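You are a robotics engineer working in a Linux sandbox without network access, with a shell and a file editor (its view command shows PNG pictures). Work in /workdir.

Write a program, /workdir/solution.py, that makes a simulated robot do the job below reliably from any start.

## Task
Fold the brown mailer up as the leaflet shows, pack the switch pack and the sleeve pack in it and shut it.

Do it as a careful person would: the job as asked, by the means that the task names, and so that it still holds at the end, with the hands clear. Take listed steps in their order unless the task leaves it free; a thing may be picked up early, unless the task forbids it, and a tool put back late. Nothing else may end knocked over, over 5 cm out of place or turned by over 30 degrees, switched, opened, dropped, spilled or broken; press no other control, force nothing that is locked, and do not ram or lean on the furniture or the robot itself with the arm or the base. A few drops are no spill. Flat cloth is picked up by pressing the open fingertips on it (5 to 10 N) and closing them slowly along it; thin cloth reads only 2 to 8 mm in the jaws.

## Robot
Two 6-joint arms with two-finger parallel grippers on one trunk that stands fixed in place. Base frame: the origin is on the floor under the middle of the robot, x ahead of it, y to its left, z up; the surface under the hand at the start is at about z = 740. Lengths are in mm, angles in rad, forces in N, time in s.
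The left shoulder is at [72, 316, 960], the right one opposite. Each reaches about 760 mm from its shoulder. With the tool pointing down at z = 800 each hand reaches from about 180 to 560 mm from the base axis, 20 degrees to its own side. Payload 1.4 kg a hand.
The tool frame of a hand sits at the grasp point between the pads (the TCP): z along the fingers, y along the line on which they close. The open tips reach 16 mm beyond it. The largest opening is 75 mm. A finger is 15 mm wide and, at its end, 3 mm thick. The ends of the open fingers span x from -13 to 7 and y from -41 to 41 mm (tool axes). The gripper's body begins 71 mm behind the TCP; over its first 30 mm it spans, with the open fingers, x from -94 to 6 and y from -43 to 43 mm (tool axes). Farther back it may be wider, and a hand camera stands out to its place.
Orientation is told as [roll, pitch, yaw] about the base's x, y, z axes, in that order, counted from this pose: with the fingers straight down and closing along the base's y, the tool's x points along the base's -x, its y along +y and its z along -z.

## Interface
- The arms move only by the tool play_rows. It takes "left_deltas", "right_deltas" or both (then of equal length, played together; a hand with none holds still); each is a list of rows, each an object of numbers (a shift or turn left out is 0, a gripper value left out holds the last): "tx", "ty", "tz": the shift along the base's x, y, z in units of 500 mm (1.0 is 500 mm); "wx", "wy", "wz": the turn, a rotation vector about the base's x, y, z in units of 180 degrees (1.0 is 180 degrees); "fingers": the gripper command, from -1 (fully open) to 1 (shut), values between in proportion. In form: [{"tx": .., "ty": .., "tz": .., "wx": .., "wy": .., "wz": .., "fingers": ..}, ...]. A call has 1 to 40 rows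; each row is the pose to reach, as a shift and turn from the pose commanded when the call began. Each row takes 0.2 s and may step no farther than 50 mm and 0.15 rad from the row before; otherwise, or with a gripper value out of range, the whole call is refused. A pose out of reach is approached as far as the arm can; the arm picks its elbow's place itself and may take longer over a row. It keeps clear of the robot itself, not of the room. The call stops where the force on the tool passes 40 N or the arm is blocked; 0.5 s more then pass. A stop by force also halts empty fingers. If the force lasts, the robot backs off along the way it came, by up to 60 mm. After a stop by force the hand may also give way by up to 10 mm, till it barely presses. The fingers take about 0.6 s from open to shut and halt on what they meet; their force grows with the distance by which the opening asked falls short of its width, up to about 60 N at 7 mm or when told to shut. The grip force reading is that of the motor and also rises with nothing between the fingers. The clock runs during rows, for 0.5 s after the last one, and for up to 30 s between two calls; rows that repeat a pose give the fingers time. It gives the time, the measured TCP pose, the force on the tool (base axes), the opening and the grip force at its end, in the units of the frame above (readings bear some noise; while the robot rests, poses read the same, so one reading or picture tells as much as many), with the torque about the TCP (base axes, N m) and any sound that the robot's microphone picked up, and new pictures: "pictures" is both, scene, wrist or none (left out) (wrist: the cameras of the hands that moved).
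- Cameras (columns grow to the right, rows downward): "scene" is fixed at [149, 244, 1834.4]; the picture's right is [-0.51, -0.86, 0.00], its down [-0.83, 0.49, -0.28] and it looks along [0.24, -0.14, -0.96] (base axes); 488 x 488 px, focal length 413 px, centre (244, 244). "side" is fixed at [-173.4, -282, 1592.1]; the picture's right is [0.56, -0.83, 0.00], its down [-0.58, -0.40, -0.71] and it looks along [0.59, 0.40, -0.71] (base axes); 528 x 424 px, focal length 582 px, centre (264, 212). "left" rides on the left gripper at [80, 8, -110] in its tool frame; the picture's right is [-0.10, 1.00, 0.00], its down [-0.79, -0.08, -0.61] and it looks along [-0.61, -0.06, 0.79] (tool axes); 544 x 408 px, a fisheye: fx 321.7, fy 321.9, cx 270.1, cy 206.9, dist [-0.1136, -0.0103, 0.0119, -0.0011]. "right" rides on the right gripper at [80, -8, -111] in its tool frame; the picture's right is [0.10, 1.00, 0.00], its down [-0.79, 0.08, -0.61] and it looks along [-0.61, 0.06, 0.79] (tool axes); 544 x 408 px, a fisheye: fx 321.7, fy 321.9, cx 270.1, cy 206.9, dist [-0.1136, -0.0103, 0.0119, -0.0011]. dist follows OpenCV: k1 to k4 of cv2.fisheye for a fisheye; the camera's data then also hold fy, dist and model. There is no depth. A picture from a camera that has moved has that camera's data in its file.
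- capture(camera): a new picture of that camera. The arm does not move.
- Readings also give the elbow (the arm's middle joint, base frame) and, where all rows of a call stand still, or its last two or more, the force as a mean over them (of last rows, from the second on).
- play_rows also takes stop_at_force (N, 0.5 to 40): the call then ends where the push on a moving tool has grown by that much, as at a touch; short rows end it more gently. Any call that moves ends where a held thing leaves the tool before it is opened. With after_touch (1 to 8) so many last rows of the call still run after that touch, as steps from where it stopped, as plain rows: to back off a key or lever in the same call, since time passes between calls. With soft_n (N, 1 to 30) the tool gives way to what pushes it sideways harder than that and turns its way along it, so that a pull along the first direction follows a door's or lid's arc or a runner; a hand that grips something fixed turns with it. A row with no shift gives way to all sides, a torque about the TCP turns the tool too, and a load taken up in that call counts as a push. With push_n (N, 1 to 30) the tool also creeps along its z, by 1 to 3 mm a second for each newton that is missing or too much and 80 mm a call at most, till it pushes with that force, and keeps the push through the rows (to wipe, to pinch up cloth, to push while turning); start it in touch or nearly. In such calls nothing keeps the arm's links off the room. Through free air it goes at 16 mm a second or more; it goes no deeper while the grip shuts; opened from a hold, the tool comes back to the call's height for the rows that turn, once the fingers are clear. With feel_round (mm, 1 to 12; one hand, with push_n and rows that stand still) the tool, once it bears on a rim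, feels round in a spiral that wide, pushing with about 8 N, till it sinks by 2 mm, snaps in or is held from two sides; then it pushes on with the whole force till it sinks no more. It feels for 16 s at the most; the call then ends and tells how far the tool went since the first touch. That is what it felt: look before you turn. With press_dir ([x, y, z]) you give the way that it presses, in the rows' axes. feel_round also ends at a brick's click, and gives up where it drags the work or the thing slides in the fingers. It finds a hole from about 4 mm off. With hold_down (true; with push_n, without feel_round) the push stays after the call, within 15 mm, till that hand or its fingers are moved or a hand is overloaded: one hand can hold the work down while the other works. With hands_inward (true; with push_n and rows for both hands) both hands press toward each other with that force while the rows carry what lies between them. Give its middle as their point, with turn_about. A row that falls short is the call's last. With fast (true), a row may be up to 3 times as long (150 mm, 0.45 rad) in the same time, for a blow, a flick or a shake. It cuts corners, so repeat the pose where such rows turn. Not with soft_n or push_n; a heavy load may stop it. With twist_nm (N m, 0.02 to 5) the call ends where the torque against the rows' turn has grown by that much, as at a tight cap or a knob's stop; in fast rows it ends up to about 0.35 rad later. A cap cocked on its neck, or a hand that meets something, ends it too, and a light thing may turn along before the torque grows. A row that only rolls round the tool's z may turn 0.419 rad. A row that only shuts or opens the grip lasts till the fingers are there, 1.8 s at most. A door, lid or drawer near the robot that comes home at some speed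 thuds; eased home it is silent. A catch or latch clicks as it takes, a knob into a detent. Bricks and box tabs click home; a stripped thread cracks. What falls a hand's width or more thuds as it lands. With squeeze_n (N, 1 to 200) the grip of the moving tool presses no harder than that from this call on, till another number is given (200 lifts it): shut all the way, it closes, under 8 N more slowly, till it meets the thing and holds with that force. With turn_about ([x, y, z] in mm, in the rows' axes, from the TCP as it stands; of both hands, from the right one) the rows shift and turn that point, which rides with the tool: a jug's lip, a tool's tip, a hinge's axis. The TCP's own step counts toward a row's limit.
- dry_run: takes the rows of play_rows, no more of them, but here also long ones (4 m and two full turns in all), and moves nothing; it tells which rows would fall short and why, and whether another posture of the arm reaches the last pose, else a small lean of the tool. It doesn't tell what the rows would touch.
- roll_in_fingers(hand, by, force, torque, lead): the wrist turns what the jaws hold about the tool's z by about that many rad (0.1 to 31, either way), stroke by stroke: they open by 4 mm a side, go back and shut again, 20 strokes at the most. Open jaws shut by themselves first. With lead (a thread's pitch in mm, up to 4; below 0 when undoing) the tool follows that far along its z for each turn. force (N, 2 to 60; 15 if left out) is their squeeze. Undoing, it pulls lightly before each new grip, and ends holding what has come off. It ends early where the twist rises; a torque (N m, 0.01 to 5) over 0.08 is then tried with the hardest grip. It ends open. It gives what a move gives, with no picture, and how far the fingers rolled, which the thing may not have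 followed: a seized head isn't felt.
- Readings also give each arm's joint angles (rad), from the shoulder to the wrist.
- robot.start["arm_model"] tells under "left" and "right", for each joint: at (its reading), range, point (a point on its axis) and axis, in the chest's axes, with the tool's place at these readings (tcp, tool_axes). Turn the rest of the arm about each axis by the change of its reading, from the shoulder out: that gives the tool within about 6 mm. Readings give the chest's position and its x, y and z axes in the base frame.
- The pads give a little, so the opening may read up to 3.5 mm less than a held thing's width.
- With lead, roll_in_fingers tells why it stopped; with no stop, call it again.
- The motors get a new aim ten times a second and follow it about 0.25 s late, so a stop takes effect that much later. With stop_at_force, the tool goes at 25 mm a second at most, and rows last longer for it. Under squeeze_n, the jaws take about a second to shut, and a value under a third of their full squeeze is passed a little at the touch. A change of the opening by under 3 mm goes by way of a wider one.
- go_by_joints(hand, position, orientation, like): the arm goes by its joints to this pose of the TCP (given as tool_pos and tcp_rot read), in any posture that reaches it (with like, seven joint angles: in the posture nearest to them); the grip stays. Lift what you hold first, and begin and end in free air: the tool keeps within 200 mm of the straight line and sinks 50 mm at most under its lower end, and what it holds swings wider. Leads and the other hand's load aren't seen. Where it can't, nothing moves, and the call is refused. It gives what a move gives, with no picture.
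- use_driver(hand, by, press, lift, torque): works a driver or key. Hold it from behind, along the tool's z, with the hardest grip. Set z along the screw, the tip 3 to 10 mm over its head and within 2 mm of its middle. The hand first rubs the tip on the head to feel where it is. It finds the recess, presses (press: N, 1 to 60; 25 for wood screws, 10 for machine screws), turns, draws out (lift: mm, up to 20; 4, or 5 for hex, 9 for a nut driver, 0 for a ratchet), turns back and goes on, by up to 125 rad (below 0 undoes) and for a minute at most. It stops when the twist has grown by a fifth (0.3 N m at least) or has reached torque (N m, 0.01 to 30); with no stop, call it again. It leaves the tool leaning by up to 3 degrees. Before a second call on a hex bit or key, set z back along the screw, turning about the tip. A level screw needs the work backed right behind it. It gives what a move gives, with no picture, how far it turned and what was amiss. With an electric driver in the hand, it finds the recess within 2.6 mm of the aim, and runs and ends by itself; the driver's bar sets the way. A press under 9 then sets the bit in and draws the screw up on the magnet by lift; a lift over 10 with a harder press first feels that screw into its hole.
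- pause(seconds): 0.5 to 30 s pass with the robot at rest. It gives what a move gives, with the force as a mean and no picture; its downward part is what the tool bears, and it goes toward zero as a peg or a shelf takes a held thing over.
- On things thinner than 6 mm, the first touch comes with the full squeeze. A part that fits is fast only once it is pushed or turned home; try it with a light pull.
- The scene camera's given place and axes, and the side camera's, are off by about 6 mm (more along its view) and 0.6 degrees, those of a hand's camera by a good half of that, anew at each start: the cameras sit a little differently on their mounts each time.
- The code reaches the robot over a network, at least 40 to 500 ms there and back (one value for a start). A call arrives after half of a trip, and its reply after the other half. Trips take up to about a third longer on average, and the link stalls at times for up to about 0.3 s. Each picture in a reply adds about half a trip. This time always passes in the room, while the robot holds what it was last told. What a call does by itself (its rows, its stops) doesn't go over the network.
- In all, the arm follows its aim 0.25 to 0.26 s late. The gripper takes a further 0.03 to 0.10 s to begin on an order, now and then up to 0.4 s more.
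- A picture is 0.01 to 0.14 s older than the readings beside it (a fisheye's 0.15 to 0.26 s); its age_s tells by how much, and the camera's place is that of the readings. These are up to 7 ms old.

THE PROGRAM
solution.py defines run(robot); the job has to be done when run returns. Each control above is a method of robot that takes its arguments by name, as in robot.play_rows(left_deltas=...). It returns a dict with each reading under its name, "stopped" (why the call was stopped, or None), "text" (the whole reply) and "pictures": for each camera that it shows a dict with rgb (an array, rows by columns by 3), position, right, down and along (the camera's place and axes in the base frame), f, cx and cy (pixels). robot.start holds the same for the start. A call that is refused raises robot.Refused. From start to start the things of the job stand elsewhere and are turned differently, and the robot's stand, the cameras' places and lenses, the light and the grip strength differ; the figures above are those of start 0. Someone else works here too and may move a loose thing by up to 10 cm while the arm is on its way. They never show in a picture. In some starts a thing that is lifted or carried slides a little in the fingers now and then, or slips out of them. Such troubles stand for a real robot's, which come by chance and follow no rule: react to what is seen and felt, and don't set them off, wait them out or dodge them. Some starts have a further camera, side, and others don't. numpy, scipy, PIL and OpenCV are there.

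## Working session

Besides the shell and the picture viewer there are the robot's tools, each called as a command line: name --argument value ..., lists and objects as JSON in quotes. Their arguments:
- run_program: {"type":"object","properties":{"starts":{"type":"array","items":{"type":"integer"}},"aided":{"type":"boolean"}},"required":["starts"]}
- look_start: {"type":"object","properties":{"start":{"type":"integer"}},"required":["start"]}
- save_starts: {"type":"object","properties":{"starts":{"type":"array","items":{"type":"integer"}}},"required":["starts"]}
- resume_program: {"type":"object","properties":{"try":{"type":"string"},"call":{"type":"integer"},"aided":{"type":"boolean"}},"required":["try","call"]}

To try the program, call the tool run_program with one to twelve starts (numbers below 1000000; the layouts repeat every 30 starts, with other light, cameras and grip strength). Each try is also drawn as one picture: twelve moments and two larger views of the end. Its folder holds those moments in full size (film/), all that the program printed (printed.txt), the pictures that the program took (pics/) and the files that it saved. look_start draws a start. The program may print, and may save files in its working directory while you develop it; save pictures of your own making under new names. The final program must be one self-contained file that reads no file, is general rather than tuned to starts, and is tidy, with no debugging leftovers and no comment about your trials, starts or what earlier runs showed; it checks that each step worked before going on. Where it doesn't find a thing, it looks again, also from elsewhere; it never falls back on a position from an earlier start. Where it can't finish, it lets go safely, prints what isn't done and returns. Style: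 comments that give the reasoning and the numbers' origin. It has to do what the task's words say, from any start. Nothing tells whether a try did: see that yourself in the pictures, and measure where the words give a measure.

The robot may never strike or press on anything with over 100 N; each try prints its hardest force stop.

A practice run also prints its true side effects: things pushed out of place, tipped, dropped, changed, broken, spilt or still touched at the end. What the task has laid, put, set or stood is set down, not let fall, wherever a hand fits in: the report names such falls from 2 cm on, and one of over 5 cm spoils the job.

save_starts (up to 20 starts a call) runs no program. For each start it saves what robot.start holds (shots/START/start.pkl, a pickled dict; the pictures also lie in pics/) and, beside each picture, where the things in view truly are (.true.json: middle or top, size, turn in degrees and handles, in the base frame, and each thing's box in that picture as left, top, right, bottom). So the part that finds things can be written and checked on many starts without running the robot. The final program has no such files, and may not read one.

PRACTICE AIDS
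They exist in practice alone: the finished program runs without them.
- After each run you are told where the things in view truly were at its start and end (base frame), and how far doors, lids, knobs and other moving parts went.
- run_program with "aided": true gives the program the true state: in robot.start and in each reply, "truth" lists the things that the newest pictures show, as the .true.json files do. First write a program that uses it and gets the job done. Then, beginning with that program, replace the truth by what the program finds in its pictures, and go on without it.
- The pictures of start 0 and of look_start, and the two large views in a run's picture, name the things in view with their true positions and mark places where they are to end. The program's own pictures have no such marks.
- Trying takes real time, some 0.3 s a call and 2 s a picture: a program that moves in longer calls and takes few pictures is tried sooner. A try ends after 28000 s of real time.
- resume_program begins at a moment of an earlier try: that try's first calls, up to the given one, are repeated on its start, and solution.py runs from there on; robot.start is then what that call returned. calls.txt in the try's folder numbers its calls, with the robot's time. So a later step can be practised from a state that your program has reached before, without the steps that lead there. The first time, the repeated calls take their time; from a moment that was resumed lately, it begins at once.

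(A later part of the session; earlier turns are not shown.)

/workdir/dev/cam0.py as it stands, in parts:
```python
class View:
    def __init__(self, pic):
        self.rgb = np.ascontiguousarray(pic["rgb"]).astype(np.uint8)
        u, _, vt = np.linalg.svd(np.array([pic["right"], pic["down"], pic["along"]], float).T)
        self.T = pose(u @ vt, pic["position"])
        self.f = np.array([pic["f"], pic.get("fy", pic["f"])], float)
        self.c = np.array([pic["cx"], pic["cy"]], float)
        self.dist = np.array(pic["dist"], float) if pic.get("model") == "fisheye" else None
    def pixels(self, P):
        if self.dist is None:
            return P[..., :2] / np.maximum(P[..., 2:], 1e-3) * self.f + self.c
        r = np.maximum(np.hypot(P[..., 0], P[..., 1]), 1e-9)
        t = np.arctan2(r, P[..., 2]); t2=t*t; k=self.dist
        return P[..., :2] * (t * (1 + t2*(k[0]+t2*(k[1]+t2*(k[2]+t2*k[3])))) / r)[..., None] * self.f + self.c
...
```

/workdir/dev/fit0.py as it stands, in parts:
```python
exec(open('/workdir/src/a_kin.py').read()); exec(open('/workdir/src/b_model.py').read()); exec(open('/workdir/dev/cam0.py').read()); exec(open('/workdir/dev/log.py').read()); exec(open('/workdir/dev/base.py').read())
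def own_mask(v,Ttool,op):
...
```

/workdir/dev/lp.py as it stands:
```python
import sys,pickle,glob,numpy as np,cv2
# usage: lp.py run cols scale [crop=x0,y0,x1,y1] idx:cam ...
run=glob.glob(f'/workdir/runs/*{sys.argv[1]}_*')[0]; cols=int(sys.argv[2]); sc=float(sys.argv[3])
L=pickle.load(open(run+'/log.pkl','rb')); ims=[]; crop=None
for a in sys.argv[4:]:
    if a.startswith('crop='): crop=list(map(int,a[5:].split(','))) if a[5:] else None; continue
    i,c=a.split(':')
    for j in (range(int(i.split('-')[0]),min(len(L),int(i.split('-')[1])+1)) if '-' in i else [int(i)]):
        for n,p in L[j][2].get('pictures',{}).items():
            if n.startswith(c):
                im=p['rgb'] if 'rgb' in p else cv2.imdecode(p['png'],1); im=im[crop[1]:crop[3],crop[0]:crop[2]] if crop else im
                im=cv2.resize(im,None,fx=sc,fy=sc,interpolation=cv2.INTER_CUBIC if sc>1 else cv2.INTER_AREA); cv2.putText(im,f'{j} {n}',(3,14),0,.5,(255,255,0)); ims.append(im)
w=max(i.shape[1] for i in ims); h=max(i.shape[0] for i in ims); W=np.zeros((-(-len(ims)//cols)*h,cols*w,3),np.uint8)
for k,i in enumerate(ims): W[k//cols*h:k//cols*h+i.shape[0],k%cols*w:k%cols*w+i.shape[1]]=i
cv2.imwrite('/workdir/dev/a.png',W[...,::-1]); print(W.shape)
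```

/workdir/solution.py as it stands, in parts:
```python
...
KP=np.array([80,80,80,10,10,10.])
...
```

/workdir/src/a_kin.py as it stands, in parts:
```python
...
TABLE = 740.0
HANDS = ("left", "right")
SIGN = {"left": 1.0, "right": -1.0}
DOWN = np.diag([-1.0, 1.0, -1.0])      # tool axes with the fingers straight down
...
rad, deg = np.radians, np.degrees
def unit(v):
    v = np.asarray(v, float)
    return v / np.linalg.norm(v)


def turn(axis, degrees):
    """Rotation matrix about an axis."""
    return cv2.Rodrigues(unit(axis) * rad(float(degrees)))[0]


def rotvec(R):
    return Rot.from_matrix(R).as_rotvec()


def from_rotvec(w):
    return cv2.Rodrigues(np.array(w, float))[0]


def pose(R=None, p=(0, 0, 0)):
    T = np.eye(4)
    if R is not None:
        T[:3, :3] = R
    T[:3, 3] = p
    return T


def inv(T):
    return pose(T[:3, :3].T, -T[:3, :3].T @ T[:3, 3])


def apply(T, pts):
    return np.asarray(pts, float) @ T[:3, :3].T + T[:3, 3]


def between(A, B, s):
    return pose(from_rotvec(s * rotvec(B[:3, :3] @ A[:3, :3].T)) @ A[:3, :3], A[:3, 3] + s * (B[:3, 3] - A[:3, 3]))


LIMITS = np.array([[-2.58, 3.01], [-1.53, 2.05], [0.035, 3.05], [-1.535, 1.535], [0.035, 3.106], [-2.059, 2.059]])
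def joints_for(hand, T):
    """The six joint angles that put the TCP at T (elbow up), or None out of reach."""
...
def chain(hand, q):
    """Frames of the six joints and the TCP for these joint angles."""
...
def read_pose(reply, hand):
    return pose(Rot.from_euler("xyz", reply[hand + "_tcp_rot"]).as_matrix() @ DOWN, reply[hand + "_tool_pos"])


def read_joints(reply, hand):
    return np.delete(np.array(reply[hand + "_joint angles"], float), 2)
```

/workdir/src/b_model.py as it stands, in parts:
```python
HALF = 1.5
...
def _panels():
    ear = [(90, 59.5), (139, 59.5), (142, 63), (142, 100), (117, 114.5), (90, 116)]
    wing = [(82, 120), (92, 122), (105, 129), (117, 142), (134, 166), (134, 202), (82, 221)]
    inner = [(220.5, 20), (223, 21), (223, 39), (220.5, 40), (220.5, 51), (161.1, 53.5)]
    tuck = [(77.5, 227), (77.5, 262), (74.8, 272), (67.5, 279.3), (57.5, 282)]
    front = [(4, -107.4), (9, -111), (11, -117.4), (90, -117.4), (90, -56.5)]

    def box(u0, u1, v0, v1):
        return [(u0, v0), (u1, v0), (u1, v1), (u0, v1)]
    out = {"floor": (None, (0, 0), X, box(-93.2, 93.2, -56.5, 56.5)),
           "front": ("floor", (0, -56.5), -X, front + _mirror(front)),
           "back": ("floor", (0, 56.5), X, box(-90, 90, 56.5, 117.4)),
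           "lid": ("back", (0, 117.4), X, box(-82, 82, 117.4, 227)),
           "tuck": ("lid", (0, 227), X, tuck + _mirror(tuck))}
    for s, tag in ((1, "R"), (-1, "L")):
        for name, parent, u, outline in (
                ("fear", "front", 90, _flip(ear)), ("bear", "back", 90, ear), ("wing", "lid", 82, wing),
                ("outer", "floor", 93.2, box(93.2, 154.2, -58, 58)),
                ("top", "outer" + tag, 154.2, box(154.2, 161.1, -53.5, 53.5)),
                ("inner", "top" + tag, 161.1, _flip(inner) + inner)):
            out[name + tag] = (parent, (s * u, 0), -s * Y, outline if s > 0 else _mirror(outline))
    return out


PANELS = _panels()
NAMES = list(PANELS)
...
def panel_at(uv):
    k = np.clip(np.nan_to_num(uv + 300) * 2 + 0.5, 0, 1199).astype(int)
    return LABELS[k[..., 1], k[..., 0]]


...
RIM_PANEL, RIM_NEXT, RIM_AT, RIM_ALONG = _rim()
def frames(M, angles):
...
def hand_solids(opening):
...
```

View /workdir/dev/a.png

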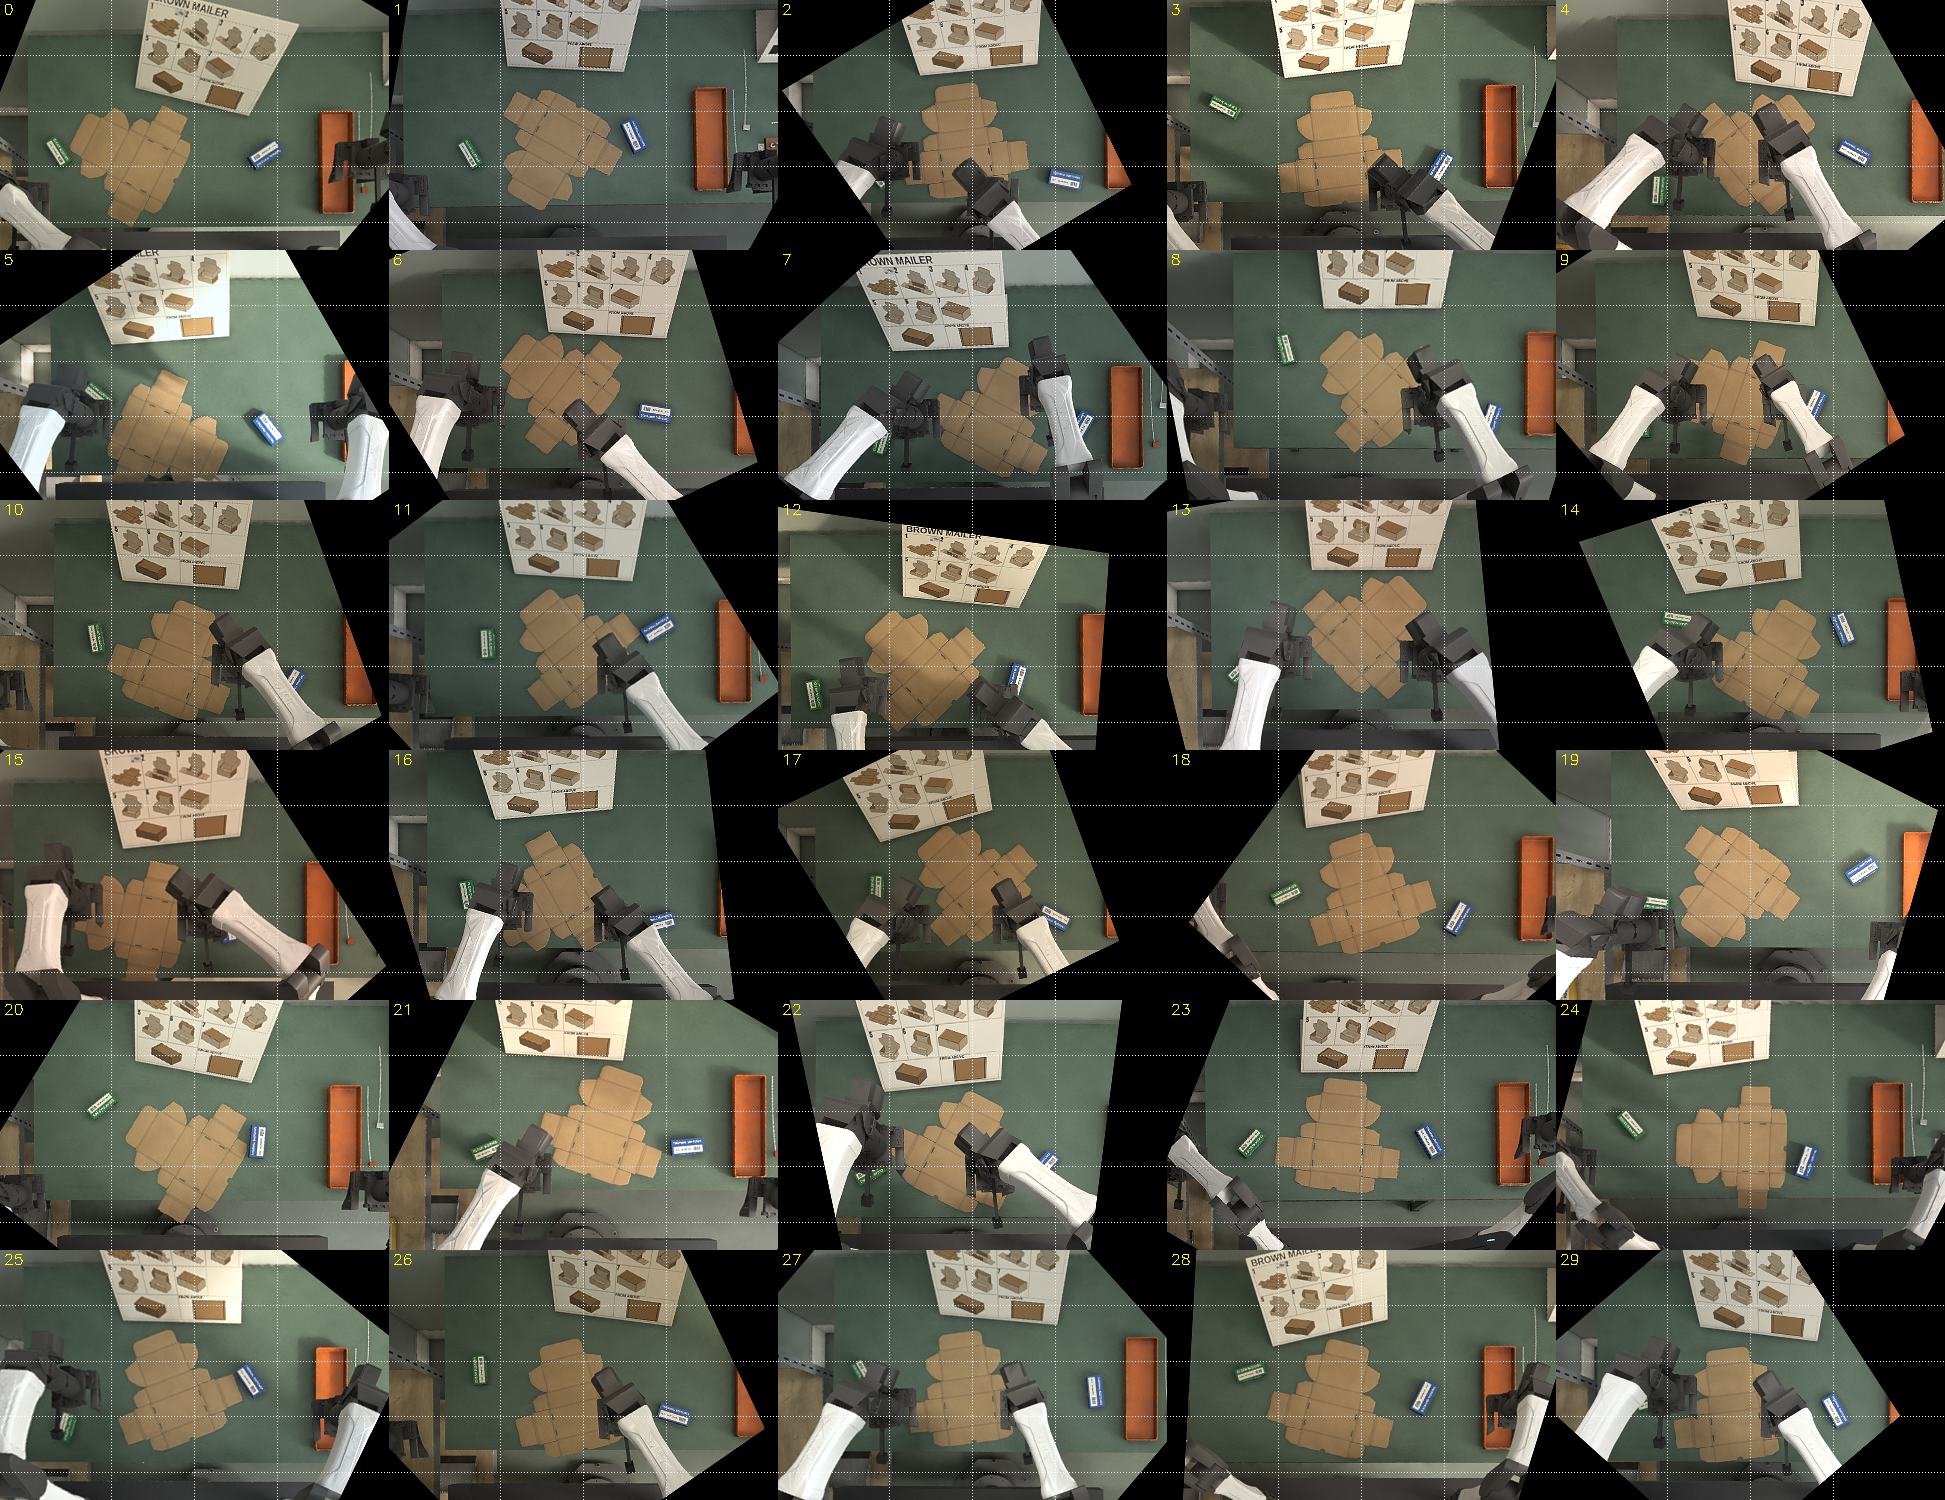

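```bash
cd /workdir
python3 - <<'E'
s=open('/workdir/src/b_model.py').read()
s=s.replace("[(90, 59.5), (139, 59.5), (142, 63), (142, 100), (117, 114.5), (90, 116)]","[(90, 59.7), (138, 59.7), (142.3, 64), (142.3, 100), (117.5, 114), (90, 115.8)]")
s=s.replace("[(82, 120), (92, 122), (105, 129), (117, 142), (134, 166)","[(82, 121), (93, 123), (105, 130), (117, 142.3), (134, 166)")
open('/workdir/src/b_model.py','w').write(s)
E
cat >> src/a_kin.py <<'E'


TIP = np.array([0.0, 0.0, 16.0])
STIFF = np.array([80, 80, 80, 10, 10, 10.0])
DRAG = rad([0.27, 0.8, 0.55, 0.42, 0.45, 0.42])
MASSES = ((1, 1.47, (0, 0, 132)), (2, 0.98, (120, 0, 55)), (3, 0.47, (60, 0, 50)), (4, 0.4, (0, 0, 0)),
          (5, 0.7, (70, 0, 0)))


def joint_axes(hand, links):
    s = SIGN[hand]
    return (np.array([T[:3, :3] @ a for T, a in zip(links, (-s * Z, Y, Y, Y, s * Z, -s * X))]),
            np.array([T[:3, 3] for T in links[:6]]))


def jacobian(hand, links, point):
    """Metres that a point of the tool goes for each radian of each joint (6 x 3)."""
    axes, origins = joint_axes(hand, links)
    return np.cross(axes, point - origins) / 1000


def weight_torques(hand, links):
    axes, origins = joint_axes(hand, links)
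    out = np.zeros(6)
    for k, mass, centre in MASSES:
        arm = apply(links[k], centre) - origins[:k + 1]
        out[:k + 1] += 9.81e-3 * mass * (axes[:k + 1, 0] * arm[:, 1] - axes[:k + 1, 1] * arm[:, 0])
    return out
E
cat > src/c_world.py <<'E'


class View:
    """One picture with its lens and its place as the robot gives it."""

    def __init__(self, name, pic):
        self.name = name
        self.rgb = np.ascontiguousarray(pic["rgb"]).astype(np.uint8)
        u, _, vt = np.linalg.svd(np.array([pic["right"], pic["down"], pic["along"]], float).T)
        self.given = pose(u @ vt, pic["position"])
        self.f = np.array([pic["f"], pic.get("fy", pic["f"])], float)
        self.c = np.array([pic["cx"], pic["cy"]], float)
        self.dist = np.array(pic["dist"], float) if pic.get("model") == "fisheye" else None
        self.soft = cv2.GaussianBlur(self.rgb.astype(np.float32), (0, 0), 0.7)
        self.hidden = np.ones(self.rgb.shape[:2], np.uint8)
        self.hidden[3:-3, 3:-3] = 0
        if self.dist is not None:
            rows, cols = np.indices(self.hidden.shape)
            self.hidden[np.hypot(cols - self.c[0], rows - self.c[1]) > 0.885 * self.f[0]] = 1
        self.joints = self.strain = None

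    def project(self, T, points):
        P = (np.asarray(points, float) - T[:3, 3]) @ T[:3, :3]
        if self.dist is None:
            return P[..., :2] / np.maximum(P[..., 2:], 1.0) * self.f + self.c
        r = np.maximum(np.hypot(P[..., 0], P[..., 1]), 1e-9)
        t = np.arctan2(r, P[..., 2])
        return P[..., :2] * (t * np.polyval([*self.dist[::-1], 1], t * t) / r)[..., None] * self.f + self.c

    def sample(self, pixels):
        g = pixels.astype(np.float32)
        return (cv2.remap(self.soft, g[..., 0], g[..., 1], cv2.INTER_LINEAR),
                cv2.remap(self.hidden, g[..., 0], g[..., 1], cv2.INTER_NEAREST, borderValue=1) == 0)

    def plan(self, T, xs, ys, z):
        """The level plane at height z as a picture with rows along x, and where it is in sight."""
        gx, gy = np.meshgrid(xs, ys, indexing="ij")
        return self.sample(self.project(T, np.stack([gx, gy, np.full(gx.shape, z)], -1)))

    def hide(self, T, solids, margin):
        mask = np.zeros_like(self.hidden)
        for solid in solids:
            ahead = solid[(solid - T[:3, 3]) @ T[:3, 2] > 5]
            if len(ahead) > 2:
                cv2.fillConvexPoly(mask, cv2.convexHull(self.project(T, ahead).astype(np.int32)), 1)
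        self.hidden |= cv2.dilate(mask, np.ones((2 * margin + 1,) * 2, np.uint8))


def finger_tips(view, mount, opening):
    """The pixels of the two open fingertips in their own hand's picture, or None."""
    tips = []
    along, across = np.arange(-45, 30, 0.25), np.arange(-30, 30, 0.25)
    for s in (1, -1):
        p = np.array([5, s * (opening / 2 + 1), 16.0])
        a, b = view.project(mount, [p, p - 10 * Z])
        d = unit(a - b)
        n = np.array([-d[1], d[0]])
        im = view.sample(a + along[:, None, None] * d + across[None, :, None] * n)[0].mean(2)
        level = (np.percentile(im[:60], 20) + np.median(im[120:])) / 2
        for _ in range(2):
            blobs = ndimage.label(im < level)[0]
            root = blobs[20][blobs[20] > 0]
            if not len(root):
                return None
            finger = blobs == np.bincount(root).argmax()
            end = np.flatnonzero(finger.any(1)).max()
            if not 50 < end < 280 or finger[end - 16].sum() > 50:
                return None
            middle = np.nonzero(finger[end - 16:])[1].mean()
            level = (im[end - 30, int(middle)] + im[end + 14, int(middle)]) / 2
        tips.append(a + along[end] * d + (across[0] + middle * 0.25) * n)
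    return np.array(tips)


def first_hits(F, eye, points):
    """For the rays from eye through points: where (1 is at the point) they meet each panel, else infinity."""
    R, o = F[:, :3, :3], F[:, :3, 3]
    e = np.einsum("pi,pij->pj", eye - o, R)
    d = (points - eye) @ R
    t = -e[:, 2:] / np.where(abs(d[..., 2]) < 1e-6, 1e-6, d[..., 2])
    inside = panel_at(e[:, None, :2] + t[..., None] * d[..., :2]) == np.arange(len(F))[:, None]
    return np.where(inside & (t > 0), t, np.inf)


class World:
    """All that is estimated from pictures, as one Gaussian."""
    ARM = np.r_[1.0, 1.2, 1.2, 2.2, 2.2, 2.8, [0.9] * 3, [5.0] * 3, 0.07, 0.4, [0.3] * 3, [0.25] * 3]
    FIXED = np.r_[6.0, 6.0, 12.0, [0.6] * 3]
    AT = {"left": slice(0, 20), "right": slice(20, 40), "scene": slice(40, 46), "side": slice(46, 52)}
    BOX = ["x", "y", "z", "roll", "pitch", "yaw"] + NAMES[1:]
    INDEX = {name: 52 + i for i, name in enumerate(BOX)}

    def __init__(self):
        spread = np.r_[self.ARM, self.ARM, self.FIXED, self.FIXED, 15, 15, 0.1, 0.03, 0.03, 4, [0.1] * 16]
        self.x, self.P = np.zeros(len(spread)), np.diag(spread ** 2)
        self["z"] = TABLE + HALF
        self.mount = {}

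    def __getitem__(self, name):
        return self.x[self.INDEX[name]]

    def __setitem__(self, name, value):
        self.x[self.INDEX[name]] = value

    def spread(self, name):
        return np.sqrt(self.P[self.INDEX[name], self.INDEX[name]])

    def expect(self, **beliefs):
        """Forget what was known of these values: name=(value, spread)."""
        for name, (value, spread) in beliefs.items():
            i = self.INDEX[name]
            self.P[i] = self.P[:, i] = 0
            self.x[i], self.P[i, i] = value, spread ** 2

    def loosen(self, mm=0.0, **spreads):
        for name, spread in {"x": mm, "y": mm, "yaw": mm / 2, **spreads}.items():
            self.P[self.INDEX[name], self.INDEX[name]] += spread ** 2

    def floor(self):
        b = self.x[52:58]
        return pose(turn(Z, b[5]) @ from_rotvec(rad([b[3], b[4], 0])), b[:3])

    def ground(self):
        """The mailer's axes, level, with the origin on the table under the middle of its floor."""
        return pose(turn(Z, self["yaw"]), (self["x"], self["y"], TABLE))

    def panels(self, **angles):
        return frames(self.floor(), {**dict(zip(NAMES[1:], self.x[58:])), **angles})

    def _base(self, hand, a):
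        foot, R = np.array([60, 300 * SIGN[hand], 920.0]), from_rotvec(rad(a[6:9]))
        return pose(R, foot - R @ foot + a[9:12])

    @staticmethod
    def _joint_error(hand, a, q, strain):
        torque = weight_torques(hand, chain(hand, q)) + STIFF * strain
        return rad(a[:6] - (0.12 + a[12]) * np.clip(torque / (STIFF * DRAG), -1, 1)
                   - (1 + a[13]) * torque * (0.04, 0.04, 0.04, 0.1, 0.1, 0.1))

    def tool(self, hand, q, strain, a=None):
        """Where the TCP truly is when the joints read q and trail their command by strain."""
        a = self.x[self.AT[hand]] if a is None else a
        return self._base(hand, a) @ chain(hand, q + self._joint_error(hand, a, q, strain))[-1]

    def true_joints(self, hand, T):
        return joints_for(hand, inv(self._base(hand, self.x[self.AT[hand]])) @ T)

    def reading_for(self, hand, q, strain):
        return q - self._joint_error(hand, self.x[self.AT[hand]], q, strain)

    def camera(self, view, a=None):
        a = self.x[self.AT[view.name]] if a is None else a
        if view.name not in HANDS:
            return view.given @ pose(from_rotvec(rad(a[3:])), a[:3])
        R = from_rotvec(rad(a[14:17]))
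        return (self.tool(view.name, view.joints, view.strain, a) @ pose(R, TIP - R @ TIP + a[17:20])
                @ self.mount[view.name])

    def _camera_slopes(self, view):
        """Shift and turn (own axes) of the camera for each unit of its parameters and of this picture's jitter."""
        a, back = self.x[self.AT[view.name]], inv(self.camera(view))
        moved = [back @ self.camera(view, a + 0.01 * e) for e in np.eye(len(a))]
        slopes = np.array([[*D[:3, 3], D[2, 1], D[0, 2], D[1, 0]] for D in moved]).T * 100
        if view.name not in HANDS:
            return slopes, np.diag([0.05] * 3 + [2e-4] * 3)
        loose = 1 + 0.5 * abs(view.strain * STIFF).max()
        return slopes, np.diag([0.35] * 3 + [rad(0.09)] * 3) * loose

    def rim_in(self, view, T):
        """The rim points that this view shows: indices, places, pixels, outward normals, and which have card behind."""
        F = np.array(list(self.panels().values()))
        R, eye = F[RIM_PANEL, :3, :3], T[:3, 3]
        p = np.einsum("nij,nj->ni", R, RIM_AT) + F[RIM_PANEL, :3, 3]
        t, face = np.einsum("nij,nj->ni", R, RIM_ALONG), R[:, :, 2]
        out = np.cross(t, face)
        k = np.cross(t, p - eye)
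        far = np.linalg.norm(p - eye, axis=1)
        across = np.linalg.norm(k, axis=1)
        k *= (np.sign((k * out).sum(1)) / np.maximum(across, 1e-6))[:, None]
        crease = RIM_NEXT != 255
        p = p + HALF * np.where(crease[:, None], k, np.sign((k * face).sum(1))[:, None] * face)
        pixel = far / view.f[0]
        hits = first_hits(F, eye, p + k * (2.5 * pixel)[:, None]).min(0)
        covered = first_hits(F, eye, p - k * (2.0 * pixel)[:, None])
        covered[RIM_PANEL, np.arange(len(p))] = np.inf
        covered[RIM_NEXT[crease], np.flatnonzero(crease)] = np.inf
        open_ = np.isinf(hits)
        keep = (across > 0.25 * far) & (open_ | ((hits - 1) * far > 6) & ((covered.min(0) - 1) * far > -4))
        uv = view.project(T, p)
        keep &= view.sample(uv[None])[1][0] & ((p - eye) @ T[:3, 2] > 20)
        i = np.flatnonzero(keep)
        p, uv = p[i], uv[i]
        grad = np.stack([view.project(T, p + 0.01 * e) - uv for e in np.eye(3)], 2) * 100
        along = np.einsum("nij,nj->ni", grad, t[i])
        normal = np.c_[along[:, 1], -along[:, 0]] / np.linalg.norm(along, axis=1)[:, None]
        normal *= np.sign(np.einsum("ni,nij,nj->n", normal, grad, k[i]))[:, None]
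        return i, p, uv, normal, np.einsum("ni,nij->nj", normal, grad), open_[i]

    def _box_slopes(self, panel, p, g):
        F = self.panels()
        M = F["floor"]
        moment = np.cross(p - M[:3, 3], g) * rad(1)
        J = np.zeros((len(p), 22))
        J[:, :3], J[:, 3:6] = g, moment @ np.c_[M[:3, :2], Z]
        for j, name in enumerate(NAMES[1:]):
            _, at, axis, _ = PANELS[name]
            on = CARRIES[j + 1, panel]
            J[on, 6 + j] = np.cross(p[on] - apply(F[name], (*at, 0)), g[on]) @ (F[name][:3, :3] @ axis) * rad(1)
        return J

    def fit(self, views, rounds=7, inner=False):
        """Pull the model's rim onto the edges in these pictures; gives the share of the rim that lies on one."""
        n, x0 = len(self.x), self.x.copy()
        size = n + 6 * len(views)
        C = np.eye(size)
        C[:n, :n] = self.P
        prior, d = np.linalg.inv(C), np.zeros(size)
        slopes = [self._camera_slopes(v) for v in views]
        wide = C
        for turn_ in range(rounds):
            Js, offsets, widths, found, panels = [], [], [], [], []
            for j, (view, (slope, jitter)) in enumerate(zip(views, slopes)):
                own = slice(n + 6 * j, n + 6 * j + 6)
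                e = jitter @ d[own]
                T = view.T = self.camera(view) @ pose(from_rotvec(e[3:]), e[:3])
                i, p, uv, normal, g, open_ = self.rim_in(view, T)
                if not inner:
                    i, p, uv, normal, g, open_ = (a[open_] for a in (i, p, uv, normal, g, open_))
                if not len(i):
                    continue
                Jc = -np.c_[g @ T[:3, :3], np.cross(p - T[:3, 3], g) @ T[:3, :3]]
                J = np.zeros((len(i), size))
                J[:, self.AT[view.name]], J[:, own] = Jc @ slope, Jc @ jitter
                J[:, 52:n] = self._box_slopes(RIM_PANEL[i], p, g)
                width = np.clip(2.5 * np.sqrt(((J @ wide) * J).sum(1)), 3, 45)
                offset, ok = find_edges(view, uv, normal, width, open_)
                Js.append(J), offsets.append(offset), widths.append(width), found.append(ok * np.where(open_, 1, .3))
                panels.append(RIM_PANEL[i])
                view.marks = uv, normal, offset, ok, open_
            if not Js:
                self.x = x0
                return 0.0
            J, r, width, ok, panel = map(np.concatenate, (Js, offsets, widths, found, panels))
            step = np.zeros(size)
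            for k in range(5):
                scale = np.maximum(0.8, width / (2 + 2 * k))
                w = ok / (1 + ((r - J @ step) / scale) ** 2) ** (1 + (k > 1)) / (1.5 * scale) ** 2
                H = prior + J.T @ (J * w[:, None])
                step = np.linalg.solve(H, J.T @ (w * r) - prior @ d)
            d += step
            self.x = x0 + d[:n]
            C = np.linalg.inv(H)
            wide = 0.35 * wide + 0.65 * C
        self.P = (C[:n, :n] + C[:n, :n].T) / 2
        good = (ok > 0) & (abs(r - J @ step) < 1.5)
        self.support = {name: (int(good[panel == i].sum()), int((panel == i).sum())) for i, name in enumerate(NAMES)}
        return good.mean()


def _carries(upper, name):
    return name is not None and (name == upper or _carries(upper, PANELS[name][0]))


CARRIES = np.array([[_carries(a, b) for b in NAMES] for a in NAMES])


def edge_strength(view, uv, normal, steps, open_):
    colour, seen = view.sample(uv[:, None] + steps[None, :, None] * normal[:, None])
    brown, light = colour[..., 0] - colour[..., 1], colour.mean(2)
    level = light.mean(1, keepdims=True) + 20
    return np.where(open_[:, None], brown[:, :-2] - brown[:, 2:], abs(light[:, :-2] - light[:, 2:])) / level * seen[:, 1:-1]


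def find_edges(view, uv, normal, width, open_):
    """How far along each normal the nearest good edge lies (pixels), and whether there is one."""
    reach = int(np.ceil(width.max())) + 2
    steps = np.arange(-reach, reach + 1.0)
    strength, steps = edge_strength(view, uv, normal, steps, open_), steps[1:-1]
    near = np.clip(1 - 0.5 * (steps / width[:, None]) ** 2, 0, 1) * (abs(steps) <= width[:, None])
    peak = (strength[:, 1:-1] >= strength[:, :-2]) & (strength[:, 1:-1] >= strength[:, 2:])
    score = (strength * near)[:, 1:-1] * peak
    j, rows = score.argmax(1) + 1, np.arange(len(uv))
    a, b, c = strength[rows, j - 1], strength[rows, j], strength[rows, j + 1]
    return steps[j] + np.clip(0.5 * (a - c) / np.minimum(a - 2 * b + c, -1e-6), -1, 1), score.max(1) > 0.05


def find_blank(view, T):
    """The flat blank's place and turn in a picture of the whole table, and how well it matches (1 is fully)."""
    cell = 5.0
    xs, ys = np.arange(-150, 1000, cell), np.arange(-700, 700, cell)
    colour, seen = view.plan(T, xs, ys, TABLE + 2 * HALF)
    brown = (colour[..., 0] - colour[..., 1]) / (colour.mean(2) + 10)
    middle = seen & (abs(xs - 480) < 200)[:, None] & (abs(ys - 50) < 400)
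    low, high = np.percentile(brown[middle], (20, 92))
    card = (np.clip(((brown - low) / (high - low) - 0.6) * 5, -1, 1) * seen).astype(np.float32)
    grid = np.stack(np.meshgrid(*[np.arange(-300, 301, cell)] * 2, indexing="ij"), -1)
    best = (-1,)
    for yaw in range(-270, 90, 4):
        shape = (panel_at(grid @ turn(Z, yaw)[:2, :2]) != 255).astype(np.float32)
        pattern = 2 * shape - cv2.dilate(shape, np.ones((7, 7), np.uint8))
        _, score, _, (col, row) = cv2.minMaxLoc(cv2.matchTemplate(card, pattern, cv2.TM_CCORR))
        best = max(best, (score / abs(pattern).sum(), xs[row] + 300, ys[col] + 300, yaw))
    return best
E
cat > src/d_rig.py <<'E'


class Trouble(Exception):
    """A step did not work."""


def arm_solids(hand, links):
    """Boxes round the upper arm, the forearm and the wrist."""
    def block(T, xs, ys, zs):
        return apply(T, [(x, y, z) for x in xs for y in ys for z in zs])
    return [block(links[1], (-40, 40), (-45, 45), (-40, 305)), block(links[2], (-40, 280), (-40, 40), (20, 100)),
            block(links[3], (-35, 108), (-38, 38), (-35, 100)), block(links[4], (-32, 70), (-32, 32), (-32, 40))]


class Arm:
    """One arm: its last readings and the pose that it was last told."""

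    def __init__(self, hand, world, start):
        self.hand, self.world = hand, world
        self.told = read_pose(start, hand)
        self.lag = np.zeros(6)
        self.trim = np.zeros(6)
        self.force = np.zeros(3)
        self.read(start)
        self.goal = self.now()

    def read(self, reply):
        self.q = read_joints(reply, self.hand)
        self.opening = reply[self.hand + "_opening"]
        self.felt = np.array(reply[self.hand + "_ft_force"], float)

    def strain(self):
        q = joints_for(self.hand, self.told)
        return np.zeros(6) if q is None else q - self.q

    def now(self):
        return self.world.tool(self.hand, self.q, self.strain())

    def tip(self):
        return apply(self.now(), TIP)

    def miss(self):
        return self.tip() - apply(self.goal, TIP)

    def solids(self):
        return list(apply(self.now(), hand_solids(self.opening))) + arm_solids(self.hand, chain(self.hand, self.q))

    def room(self, T):
        """How far (rad) the joints stay from their ends at this pose; below 0 out of reach."""
        q = self.world.true_joints(self.hand, T)
        if q is None:
            return -1.0
        q = q - rad(self.world.x[World.AT[self.hand]][:6])
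        return min((q - LIMITS[:, 0]).min(), (LIMITS[:, 1] - q).min())

    def order(self, T, force):
        """The pose to command so that the tool comes to T and pushes with this force."""
        q, before = self.world.true_joints(self.hand, T), self.world.true_joints(self.hand, self.goal)
        if q is None:
            raise Trouble(f"the {self.hand} hand can't reach {T[:3, 3].round()}")
        if before is not None:
            self.lag = np.clip(self.lag + (q - before) / rad(0.15), -1, 1)
        strain = jacobian(self.hand, chain(self.hand, q), apply(T, TIP)) @ force / STIFF + DRAG * self.lag
        self.goal, self.force = T, np.array(force, float)
        q = self.world.reading_for(self.hand, q, strain) + strain + self.trim
        inside = np.clip(q, LIMITS[:, 0] + 0.02, LIMITS[:, 1] - 0.02)
        if abs(inside - q).max() > 0.12:
            raise Trouble(f"the {self.hand} arm can't take the posture {q.round(2)} for {T[:3, 3].round()}")
        return chain(self.hand, inside)[-1]

    def line(self, *stops, speed=80.0):
        """Rows (pose, force, opening) that take the fingertip straight from stop to stop at this speed (mm/s)."""
        rows, A, before = [], self.goal @ pose(None, TIP), self.force
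        for stop in stops:
            stop = stop if isinstance(stop, dict) else {"to": stop}
            B = stop["to"] @ pose(None, TIP) if "to" in stop else A
            force = np.array(stop.get("force", (0, 0, 0)), float)
            step = stop.get("speed", speed) * 0.2
            n = int(np.ceil(max(stop.get("rows", 1), np.linalg.norm(B[:3, 3] - A[:3, 3]) / step,
                                np.linalg.norm(rotvec(B[:3, :3] @ A[:3, :3].T)) / 0.11,
                                np.linalg.norm(force - before) / 4)))
            rows += [(between(A, B, k / n) @ pose(None, -TIP), before + (force - before) * k / n, stop.get("open"))
                     for k in range(1, n + 1)]
            A, before = B, force
        return rows

    def swing(self, T, opening=None):
        """Rows for a long move through free air, straight in the joints so that all of it is in reach."""
        a, b = self.world.true_joints(self.hand, self.goal), self.world.true_joints(self.hand, T)
        if a is None or b is None:
            raise Trouble(f"the {self.hand} hand can't reach {T[:3, 3].round()}")
        base = T @ inv(chain(self.hand, b)[-1])
        low = min(apply(self.goal, TIP)[2], apply(T, TIP)[2])
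        rows, last = [], self.goal
        for s in np.linspace(0, 1, 201)[1:]:
            P = base @ chain(self.hand, a + s * (b - a))[-1]
            if (s == 1 or np.linalg.norm(P[:3, 3] - last[:3, 3]) > 33
                    or np.trace(P[:3, :3] @ last[:3, :3].T) < 1 + 2 * np.cos(0.11)):
                last = P.copy()
                P[2, 3] += max(0, low - apply(P, TIP)[2])
                rows.append((P if self.room(P) > 0.02 else last, np.zeros(3), opening))
        return rows


class Rig:
    """The robot, seen through the calibration."""

    def __init__(self, robot):
        self.robot, self.world = robot, World()
        self.arms = {h: Arm(h, self.world, robot.start) for h in HANDS}
        self.left, self.right = self.arms.values()
        self.fixed = [c for c in ("scene", "side") if c in robot.start["pictures"]]
        self.given_mount = {h: inv(read_pose(robot.start, h)) @ View(h, robot.start["pictures"][h]).given
                            for h in HANDS}
        self.world.mount = dict(self.given_mount)
        self.heard = ""

    def play(self, plans, **options):
        """Play the rows of one arm or of both ({arm: rows}); the shorter plan waits at its end."""
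        count = max(len(rows) for rows in plans.values())
        steps, last = [], {arm: arm.told for arm in plans}
        try:
            for k in range(count):
                rows = {arm: plan[min(k, len(plan) - 1)] for arm, plan in plans.items()}
                new = {arm: arm.order(T, force) for arm, (T, force, _) in rows.items()}
                parts = int(np.ceil(max(max(np.linalg.norm(new[a][:3, 3] - last[a][:3, 3]) / 49, 0.5,
                                            np.linalg.norm(rotvec(new[a][:3, :3] @ last[a][:3, :3].T)) / 0.147)
                                        for a in plans)))
                steps += [{a: (between(last[a], new[a], j / parts), rows[a][2]) for a in plans}
                          for j in range(1, parts + 1)]
                last = new
        except Trouble:
            for arm in plans:
                arm.goal = arm.now()
            raise
        for k in range(0, len(steps), 40):
            self._send(steps[k:k + 40], options)

    def _send(self, steps, options):
        call = {}
        for arm in steps[0]:
            rows = call[arm.hand + "_deltas"] = []
            for T, opening in (step[arm] for step in steps):
                change = np.r_[(T[:3, 3] - arm.told[:3, 3]) / 500, rotvec(T[:3, :3] @ arm.told[:3, :3].T) / np.pi]
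                rows.append(dict(zip(("tx", "ty", "tz", "wx", "wy", "wz"), map(float, change))))
                if opening is not None:
                    rows[-1]["fingers"] = float(1 - opening / 37.5)
        reply = self.robot.play_rows(**call, **options)
        self.heard += reply["text"]
        for arm in self.arms.values():
            arm.read(reply)
        for arm, (T, _) in steps[-1].items():
            arm.told = T
            if reply["stopped"]:
                arm.told, arm.lag, arm.force = read_pose(reply, arm.hand), np.zeros(6), np.zeros(3)
                arm.goal = arm.now()
        if reply["stopped"]:
            raise Trouble(reply["stopped"])

    def move(self, arm, *stops, speed=80.0, **options):
        self.play({arm: arm.line(*stops, speed=speed)}, **options)

    def swing(self, arm, T, opening=None):
        self.play({arm: arm.swing(T, opening)})

    def settle(self, *arms, within=1.0):
        """Nudge free arms on till their fingertips are where they should be."""
        for _ in range(3):
            off = [arm for arm in arms if np.linalg.norm(arm.miss()) > within]
            if not off:
                break
            for arm in off:
                short = self.world.true_joints(arm.hand, arm.goal) - self.world.true_joints(arm.hand, arm.now())
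                lag = np.clip(arm.lag + short / rad(0.15), -1, 1)
                arm.trim = np.clip(arm.trim + short * (0.8 - 0.2 * abs(lag - arm.lag)), -0.02, 0.02)
                arm.lag = lag
            self.play({arm: [(arm.goal, arm.force, None)] for arm in off})

    def view(self, name):
        view = View(name, self.robot.capture(camera=name)["pictures"][name])
        if name in HANDS:
            arm = self.arms[name]
            q = joints_for(name, view.given @ inv(self.given_mount[name]))
            arm.q = arm.q if q is None else q
            view.joints, view.strain = arm.q, arm.strain()
        view.T = self.world.camera(view)
        for arm in self.arms.values():
            if arm.hand == name:
                view.hide(self.world.mount[name], hand_solids(arm.opening)[:11], 5)
            else:
                view.hide(view.T, arm.solids(), 6 if name in HANDS else 3)
        return view

    def look(self, *cameras, **options):
        self.views = [self.view(name) for name in cameras]
        return self.world.fit(self.views, **options)


def grip_pose(point, yaw=0.0, lean=0.0, spin=0.0, at=TIP):
    """The tool pose with its point `at` on `point`: spun about the fingers, which then lean towards `yaw`."""
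    R = turn(Z, yaw) @ turn(Y, -lean) @ turn(Z, spin) @ DOWN
    return pose(R, point - R @ at)
E
cat > src/e_setup.py <<'E'


class Setup(Rig):
    def rest_pose(self, arm):
        s = SIGN[arm.hand]
        return grip_pose((300, s * 400, 920), s * 10, 15)

    def park(self, *arms, opening=None):
        self.play({arm: arm.swing(self.rest_pose(arm), opening) for arm in arms or self.arms.values()})

    def find_mailer(self):
        self.park(opening=75)
        self.views = [self.view(name) for name in self.fixed]
        score, *place = find_blank(self.views[0], self.views[0].T)
        if score < 0.6:
            raise Trouble("the flat mailer is not to be seen")
        self.world["x"], self.world["y"], self.world["yaw"] = place
        self.world.fit(self.views[:1], rounds=10)
        self.overview = self.views

    def seat_camera(self, arm):
        """Find how the hand's camera sits on its mount from where it sees the two open fingertips."""
        view, mount = self.view(arm.hand), self.given_mount[arm.hand]
        tips = finger_tips(view, mount, 75)
        if tips is None:
            return False
        model = [(5, s * 38.5, 15.5) for s in (1, -1)]
        fit = optimize.least_squares(lambda d: (view.project(mount @ pose(None, d), model) - tips).ravel(), np.zeros(3))
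        if abs(fit.fun).max() > 2 or abs(fit.x).max() > 16:
            return False
        self.world.mount[arm.hand] = mount @ pose(None, fit.x)
        self.views = [view]
        return True

    def calibrate(self, arm):
        s, world = SIGN[arm.hand], self.world
        middle = apply(world.ground(), (0, 45, 0))
        away = middle - (60, 300 * s, TABLE)
        bearing = deg(np.arctan2(away[1], away[0]))
        seated = False
        for back, height, yaw, lean, spin in ((20, 110, 0, 15, 0), (30, 70, 0, 10, 70), (0, 60, -50, 40, 30),
                                              (-40, 60, 0, 45, 0), (20, 60, 45, 35, -50), (60, 50, 0, 0, -75)):
            for more in range(0, 40, 4):
                T = grip_pose(middle - (back + more) * unit(away) + height * Z, bearing + s * yaw, lean + more, s * spin)
                if arm.room(T) > 0.2:
                    break
            self.swing(arm, T, 0 if seated else 75)
            if seated:
                share = self.look(arm.hand, rounds=10)
            elif self.seat_camera(arm):
                seated, share = True, world.fit(self.views, rounds=12)
            else:
                continue
            self.report("cal", share)
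        if not seated:
            raise Trouble(f"the {arm.hand} hand's camera does not show its fingertips")
        arm.goal = arm.now()
        self.park(arm)
E
cat > dev/dbg.py <<'E'

import pickle, os, traceback, glob, copy
np.set_printoptions(precision=1, suppress=True, linewidth=200)
SHORT={"front wall":"front","back wall":"back","lid":"lid","tuck flap":"tuck"}
for _a,_b in (("left","L"),("right","R")):
    for _c,_d in (("front ear","fear"),("back ear","bear"),("lid wing","wing"),("outer wall","outer"),("wall top","top"),("inner wall","inner")): SHORT[_a+" "+_c]=_d+_b
class Logged:
    def __init__(s, robot):
        s._r = robot; s.start = robot.start; s.Refused = robot.Refused; s.n=0; s.truth={}; s.t=0
    def __getattr__(s, n):
        if n.startswith("_"): raise AttributeError(n)
        f = getattr(s._r, n)
        def g(**k):
            r = f(**k); s.n+=1; s.t=r.get("t",s.t)
            for l in r["text"].split("\n"):
                if l and not l.startswith(('t:','left_','right_','chest','truth','taken','stops so')) and 'joints allow' not in l and n!="capture": print("   #",s.n,l[:160])
            if r.get("pictures"):
                for t in r.get("truth",[]):
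                    if t["name"][13:] in SHORT: s.truth[SHORT[t["name"][13:]]]=t["now"]
                    if t["name"]=="brown mailer": s.truth["M"]=(*map(int,t["centre"]),int(t["yaw"]),int(t["tilt"]))
                    if t["name"].endswith("pack"): s.__dict__.setdefault("packs",{})[t["name"]]=t
            return r
        return g
class Dev:
    shots=0
    def view(s,name):
        v=super().view(name); s.__dict__.setdefault("fresh",[]).append(v); return v
    def report(s,tag,*a,quiet=False):
        w=s.world; tr=s.robot.truth
        line="%d t%d %s %s | %.1f %.1f %.1f %s"%(s.robot.n,s.robot.t,tag," ".join("%.2f"%x if isinstance(x,float) else str(x) for x in a),w["x"],w["y"],w["yaw"]," ".join("%s=%.0f"%(n,w[n]) for n in NAMES[1:] if abs(w[n])>2))
        if tr: line+=" || "+" ".join("%s=%s"%(k,v if k=="M" else round(v)) for k,v in sorted(tr.items()) if k=="M" or abs(v)>=1.5)
        open("report.txt","a").write(line+"\n")
        if not quiet and tag!="cal" and not QUIET: print(line)
        vs=[]
        for v in s.__dict__.get("fresh",[]):
            u=copy.copy(v); u.soft=None; vs.append(u.__dict__)
        pickle.dump(dict(n=s.robot.n,tag=tag,views=vs,world=dict(w.__dict__),truth=dict(tr),arms={h:(a.now(),a.opening,a.q) for h,a in s.arms.items()}),open("shots.pkl","ab"))
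        s.fresh=[]; s.robot.truth={}
    def peek(s,tag,*cams):
        for c in cams: s.view(c)
        G=s.world.ground()
        s.report(tag,*["%s%s f%s"%(h[0],apply(inv(G),a.tip()).round().astype(int),(a.felt@G[:3,:3]).round().astype(int)) for h,a in s.arms.items() if a.tip()[2]<900])
    def check(s,tag):
        st={k:v for k,v in s.__dict__.items() if k not in("robot","world","arms","left","right","views","overview","fresh")}
        d=dict(st=st,world=s.world.__dict__,arms={h:{k:v for k,v in a.__dict__.items() if k!="world"} for h,a in s.arms.items()},overview=[v.__dict__ for v in s.__dict__.get("overview",[])])
        r=s.robot.pause(seconds=0.5); d["n"]=s.robot.n; d["tag"]=tag; d["key"]=np.r_[r["t"],r["left_tool_pos"],r["right_tool_pos"]]
        pickle.dump(d,open("ck_%s.pkl"%tag,"wb")); open("report.txt","a").write("CHECKPOINT %s call %d\n"%(tag,s.robot.n))
        open("/workdir/dev/ck.txt","a").write(" ".join(map(str,d["key"]))+" "+os.path.abspath("ck_%s.pkl"%tag)+"\n")
        if not QUIET: print("CHECKPOINT",tag,"call",s.robot.n)
QUIET=False
def begin(robot,cls):
    robot=Logged(robot); C=type("D",(Dev,cls),{}); r=robot.start
    if r["t"]==0: return C(robot),None
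    key=np.r_[r["t"],r["left_tool_pos"],r["right_tool_pos"]]
    e,_,f=min((np.abs(np.array(l.split()[:7],float)-key).sum(),-i,l.split()[7]) for i,l in enumerate(open("/workdir/dev/ck.txt")))
    d=pickle.load(open(f,"rb")); print("resumed",f,"mismatch %.1f"%e)
    s=C.__new__(C); s.__dict__.update(d["st"]); s.robot=robot; robot.n=d["n"]; s.world=World(); s.world.__dict__.update(d["world"]); s.arms={}
    for h in HANDS:
        a=Arm.__new__(Arm); a.__dict__.update(d["arms"][h]); a.world=s.world; a.read(r); s.arms[h]=a
    s.left,s.right=s.arms.values(); s.overview=[]
    for v in d["overview"]: u=View.__new__(View); u.__dict__.update(v); s.overview.append(u)
    return s,d["tag"]
E
cat > dev/mk.sh <<'E'
#!/bin/bash
cd /workdir; cat src/*.py dev/dbg.py "$@" > solution.py; python3 -m py_compile solution.py
E
cat > dev/e5.py <<'E'
def run(robot):
    s,tag=begin(robot,Setup)
    t=time.process_time()
    s.find_mailer(); s.report("found",time.process_time()-t)
    for a in s.arms.values(): s.calibrate(a)
    s.report("side",s.world.fit(s.overview[1:],rounds=10),time.process_time()-t)
    s.check("cal")
E
dev/mk.sh dev/e5.py; sed -i '1a import os\nos.environ.setdefault("OPENBLAS_NUM_THREADS", "1")' src/a_kin.py; dev/mk.sh dev/e5.py
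```

```text
(no output)
```

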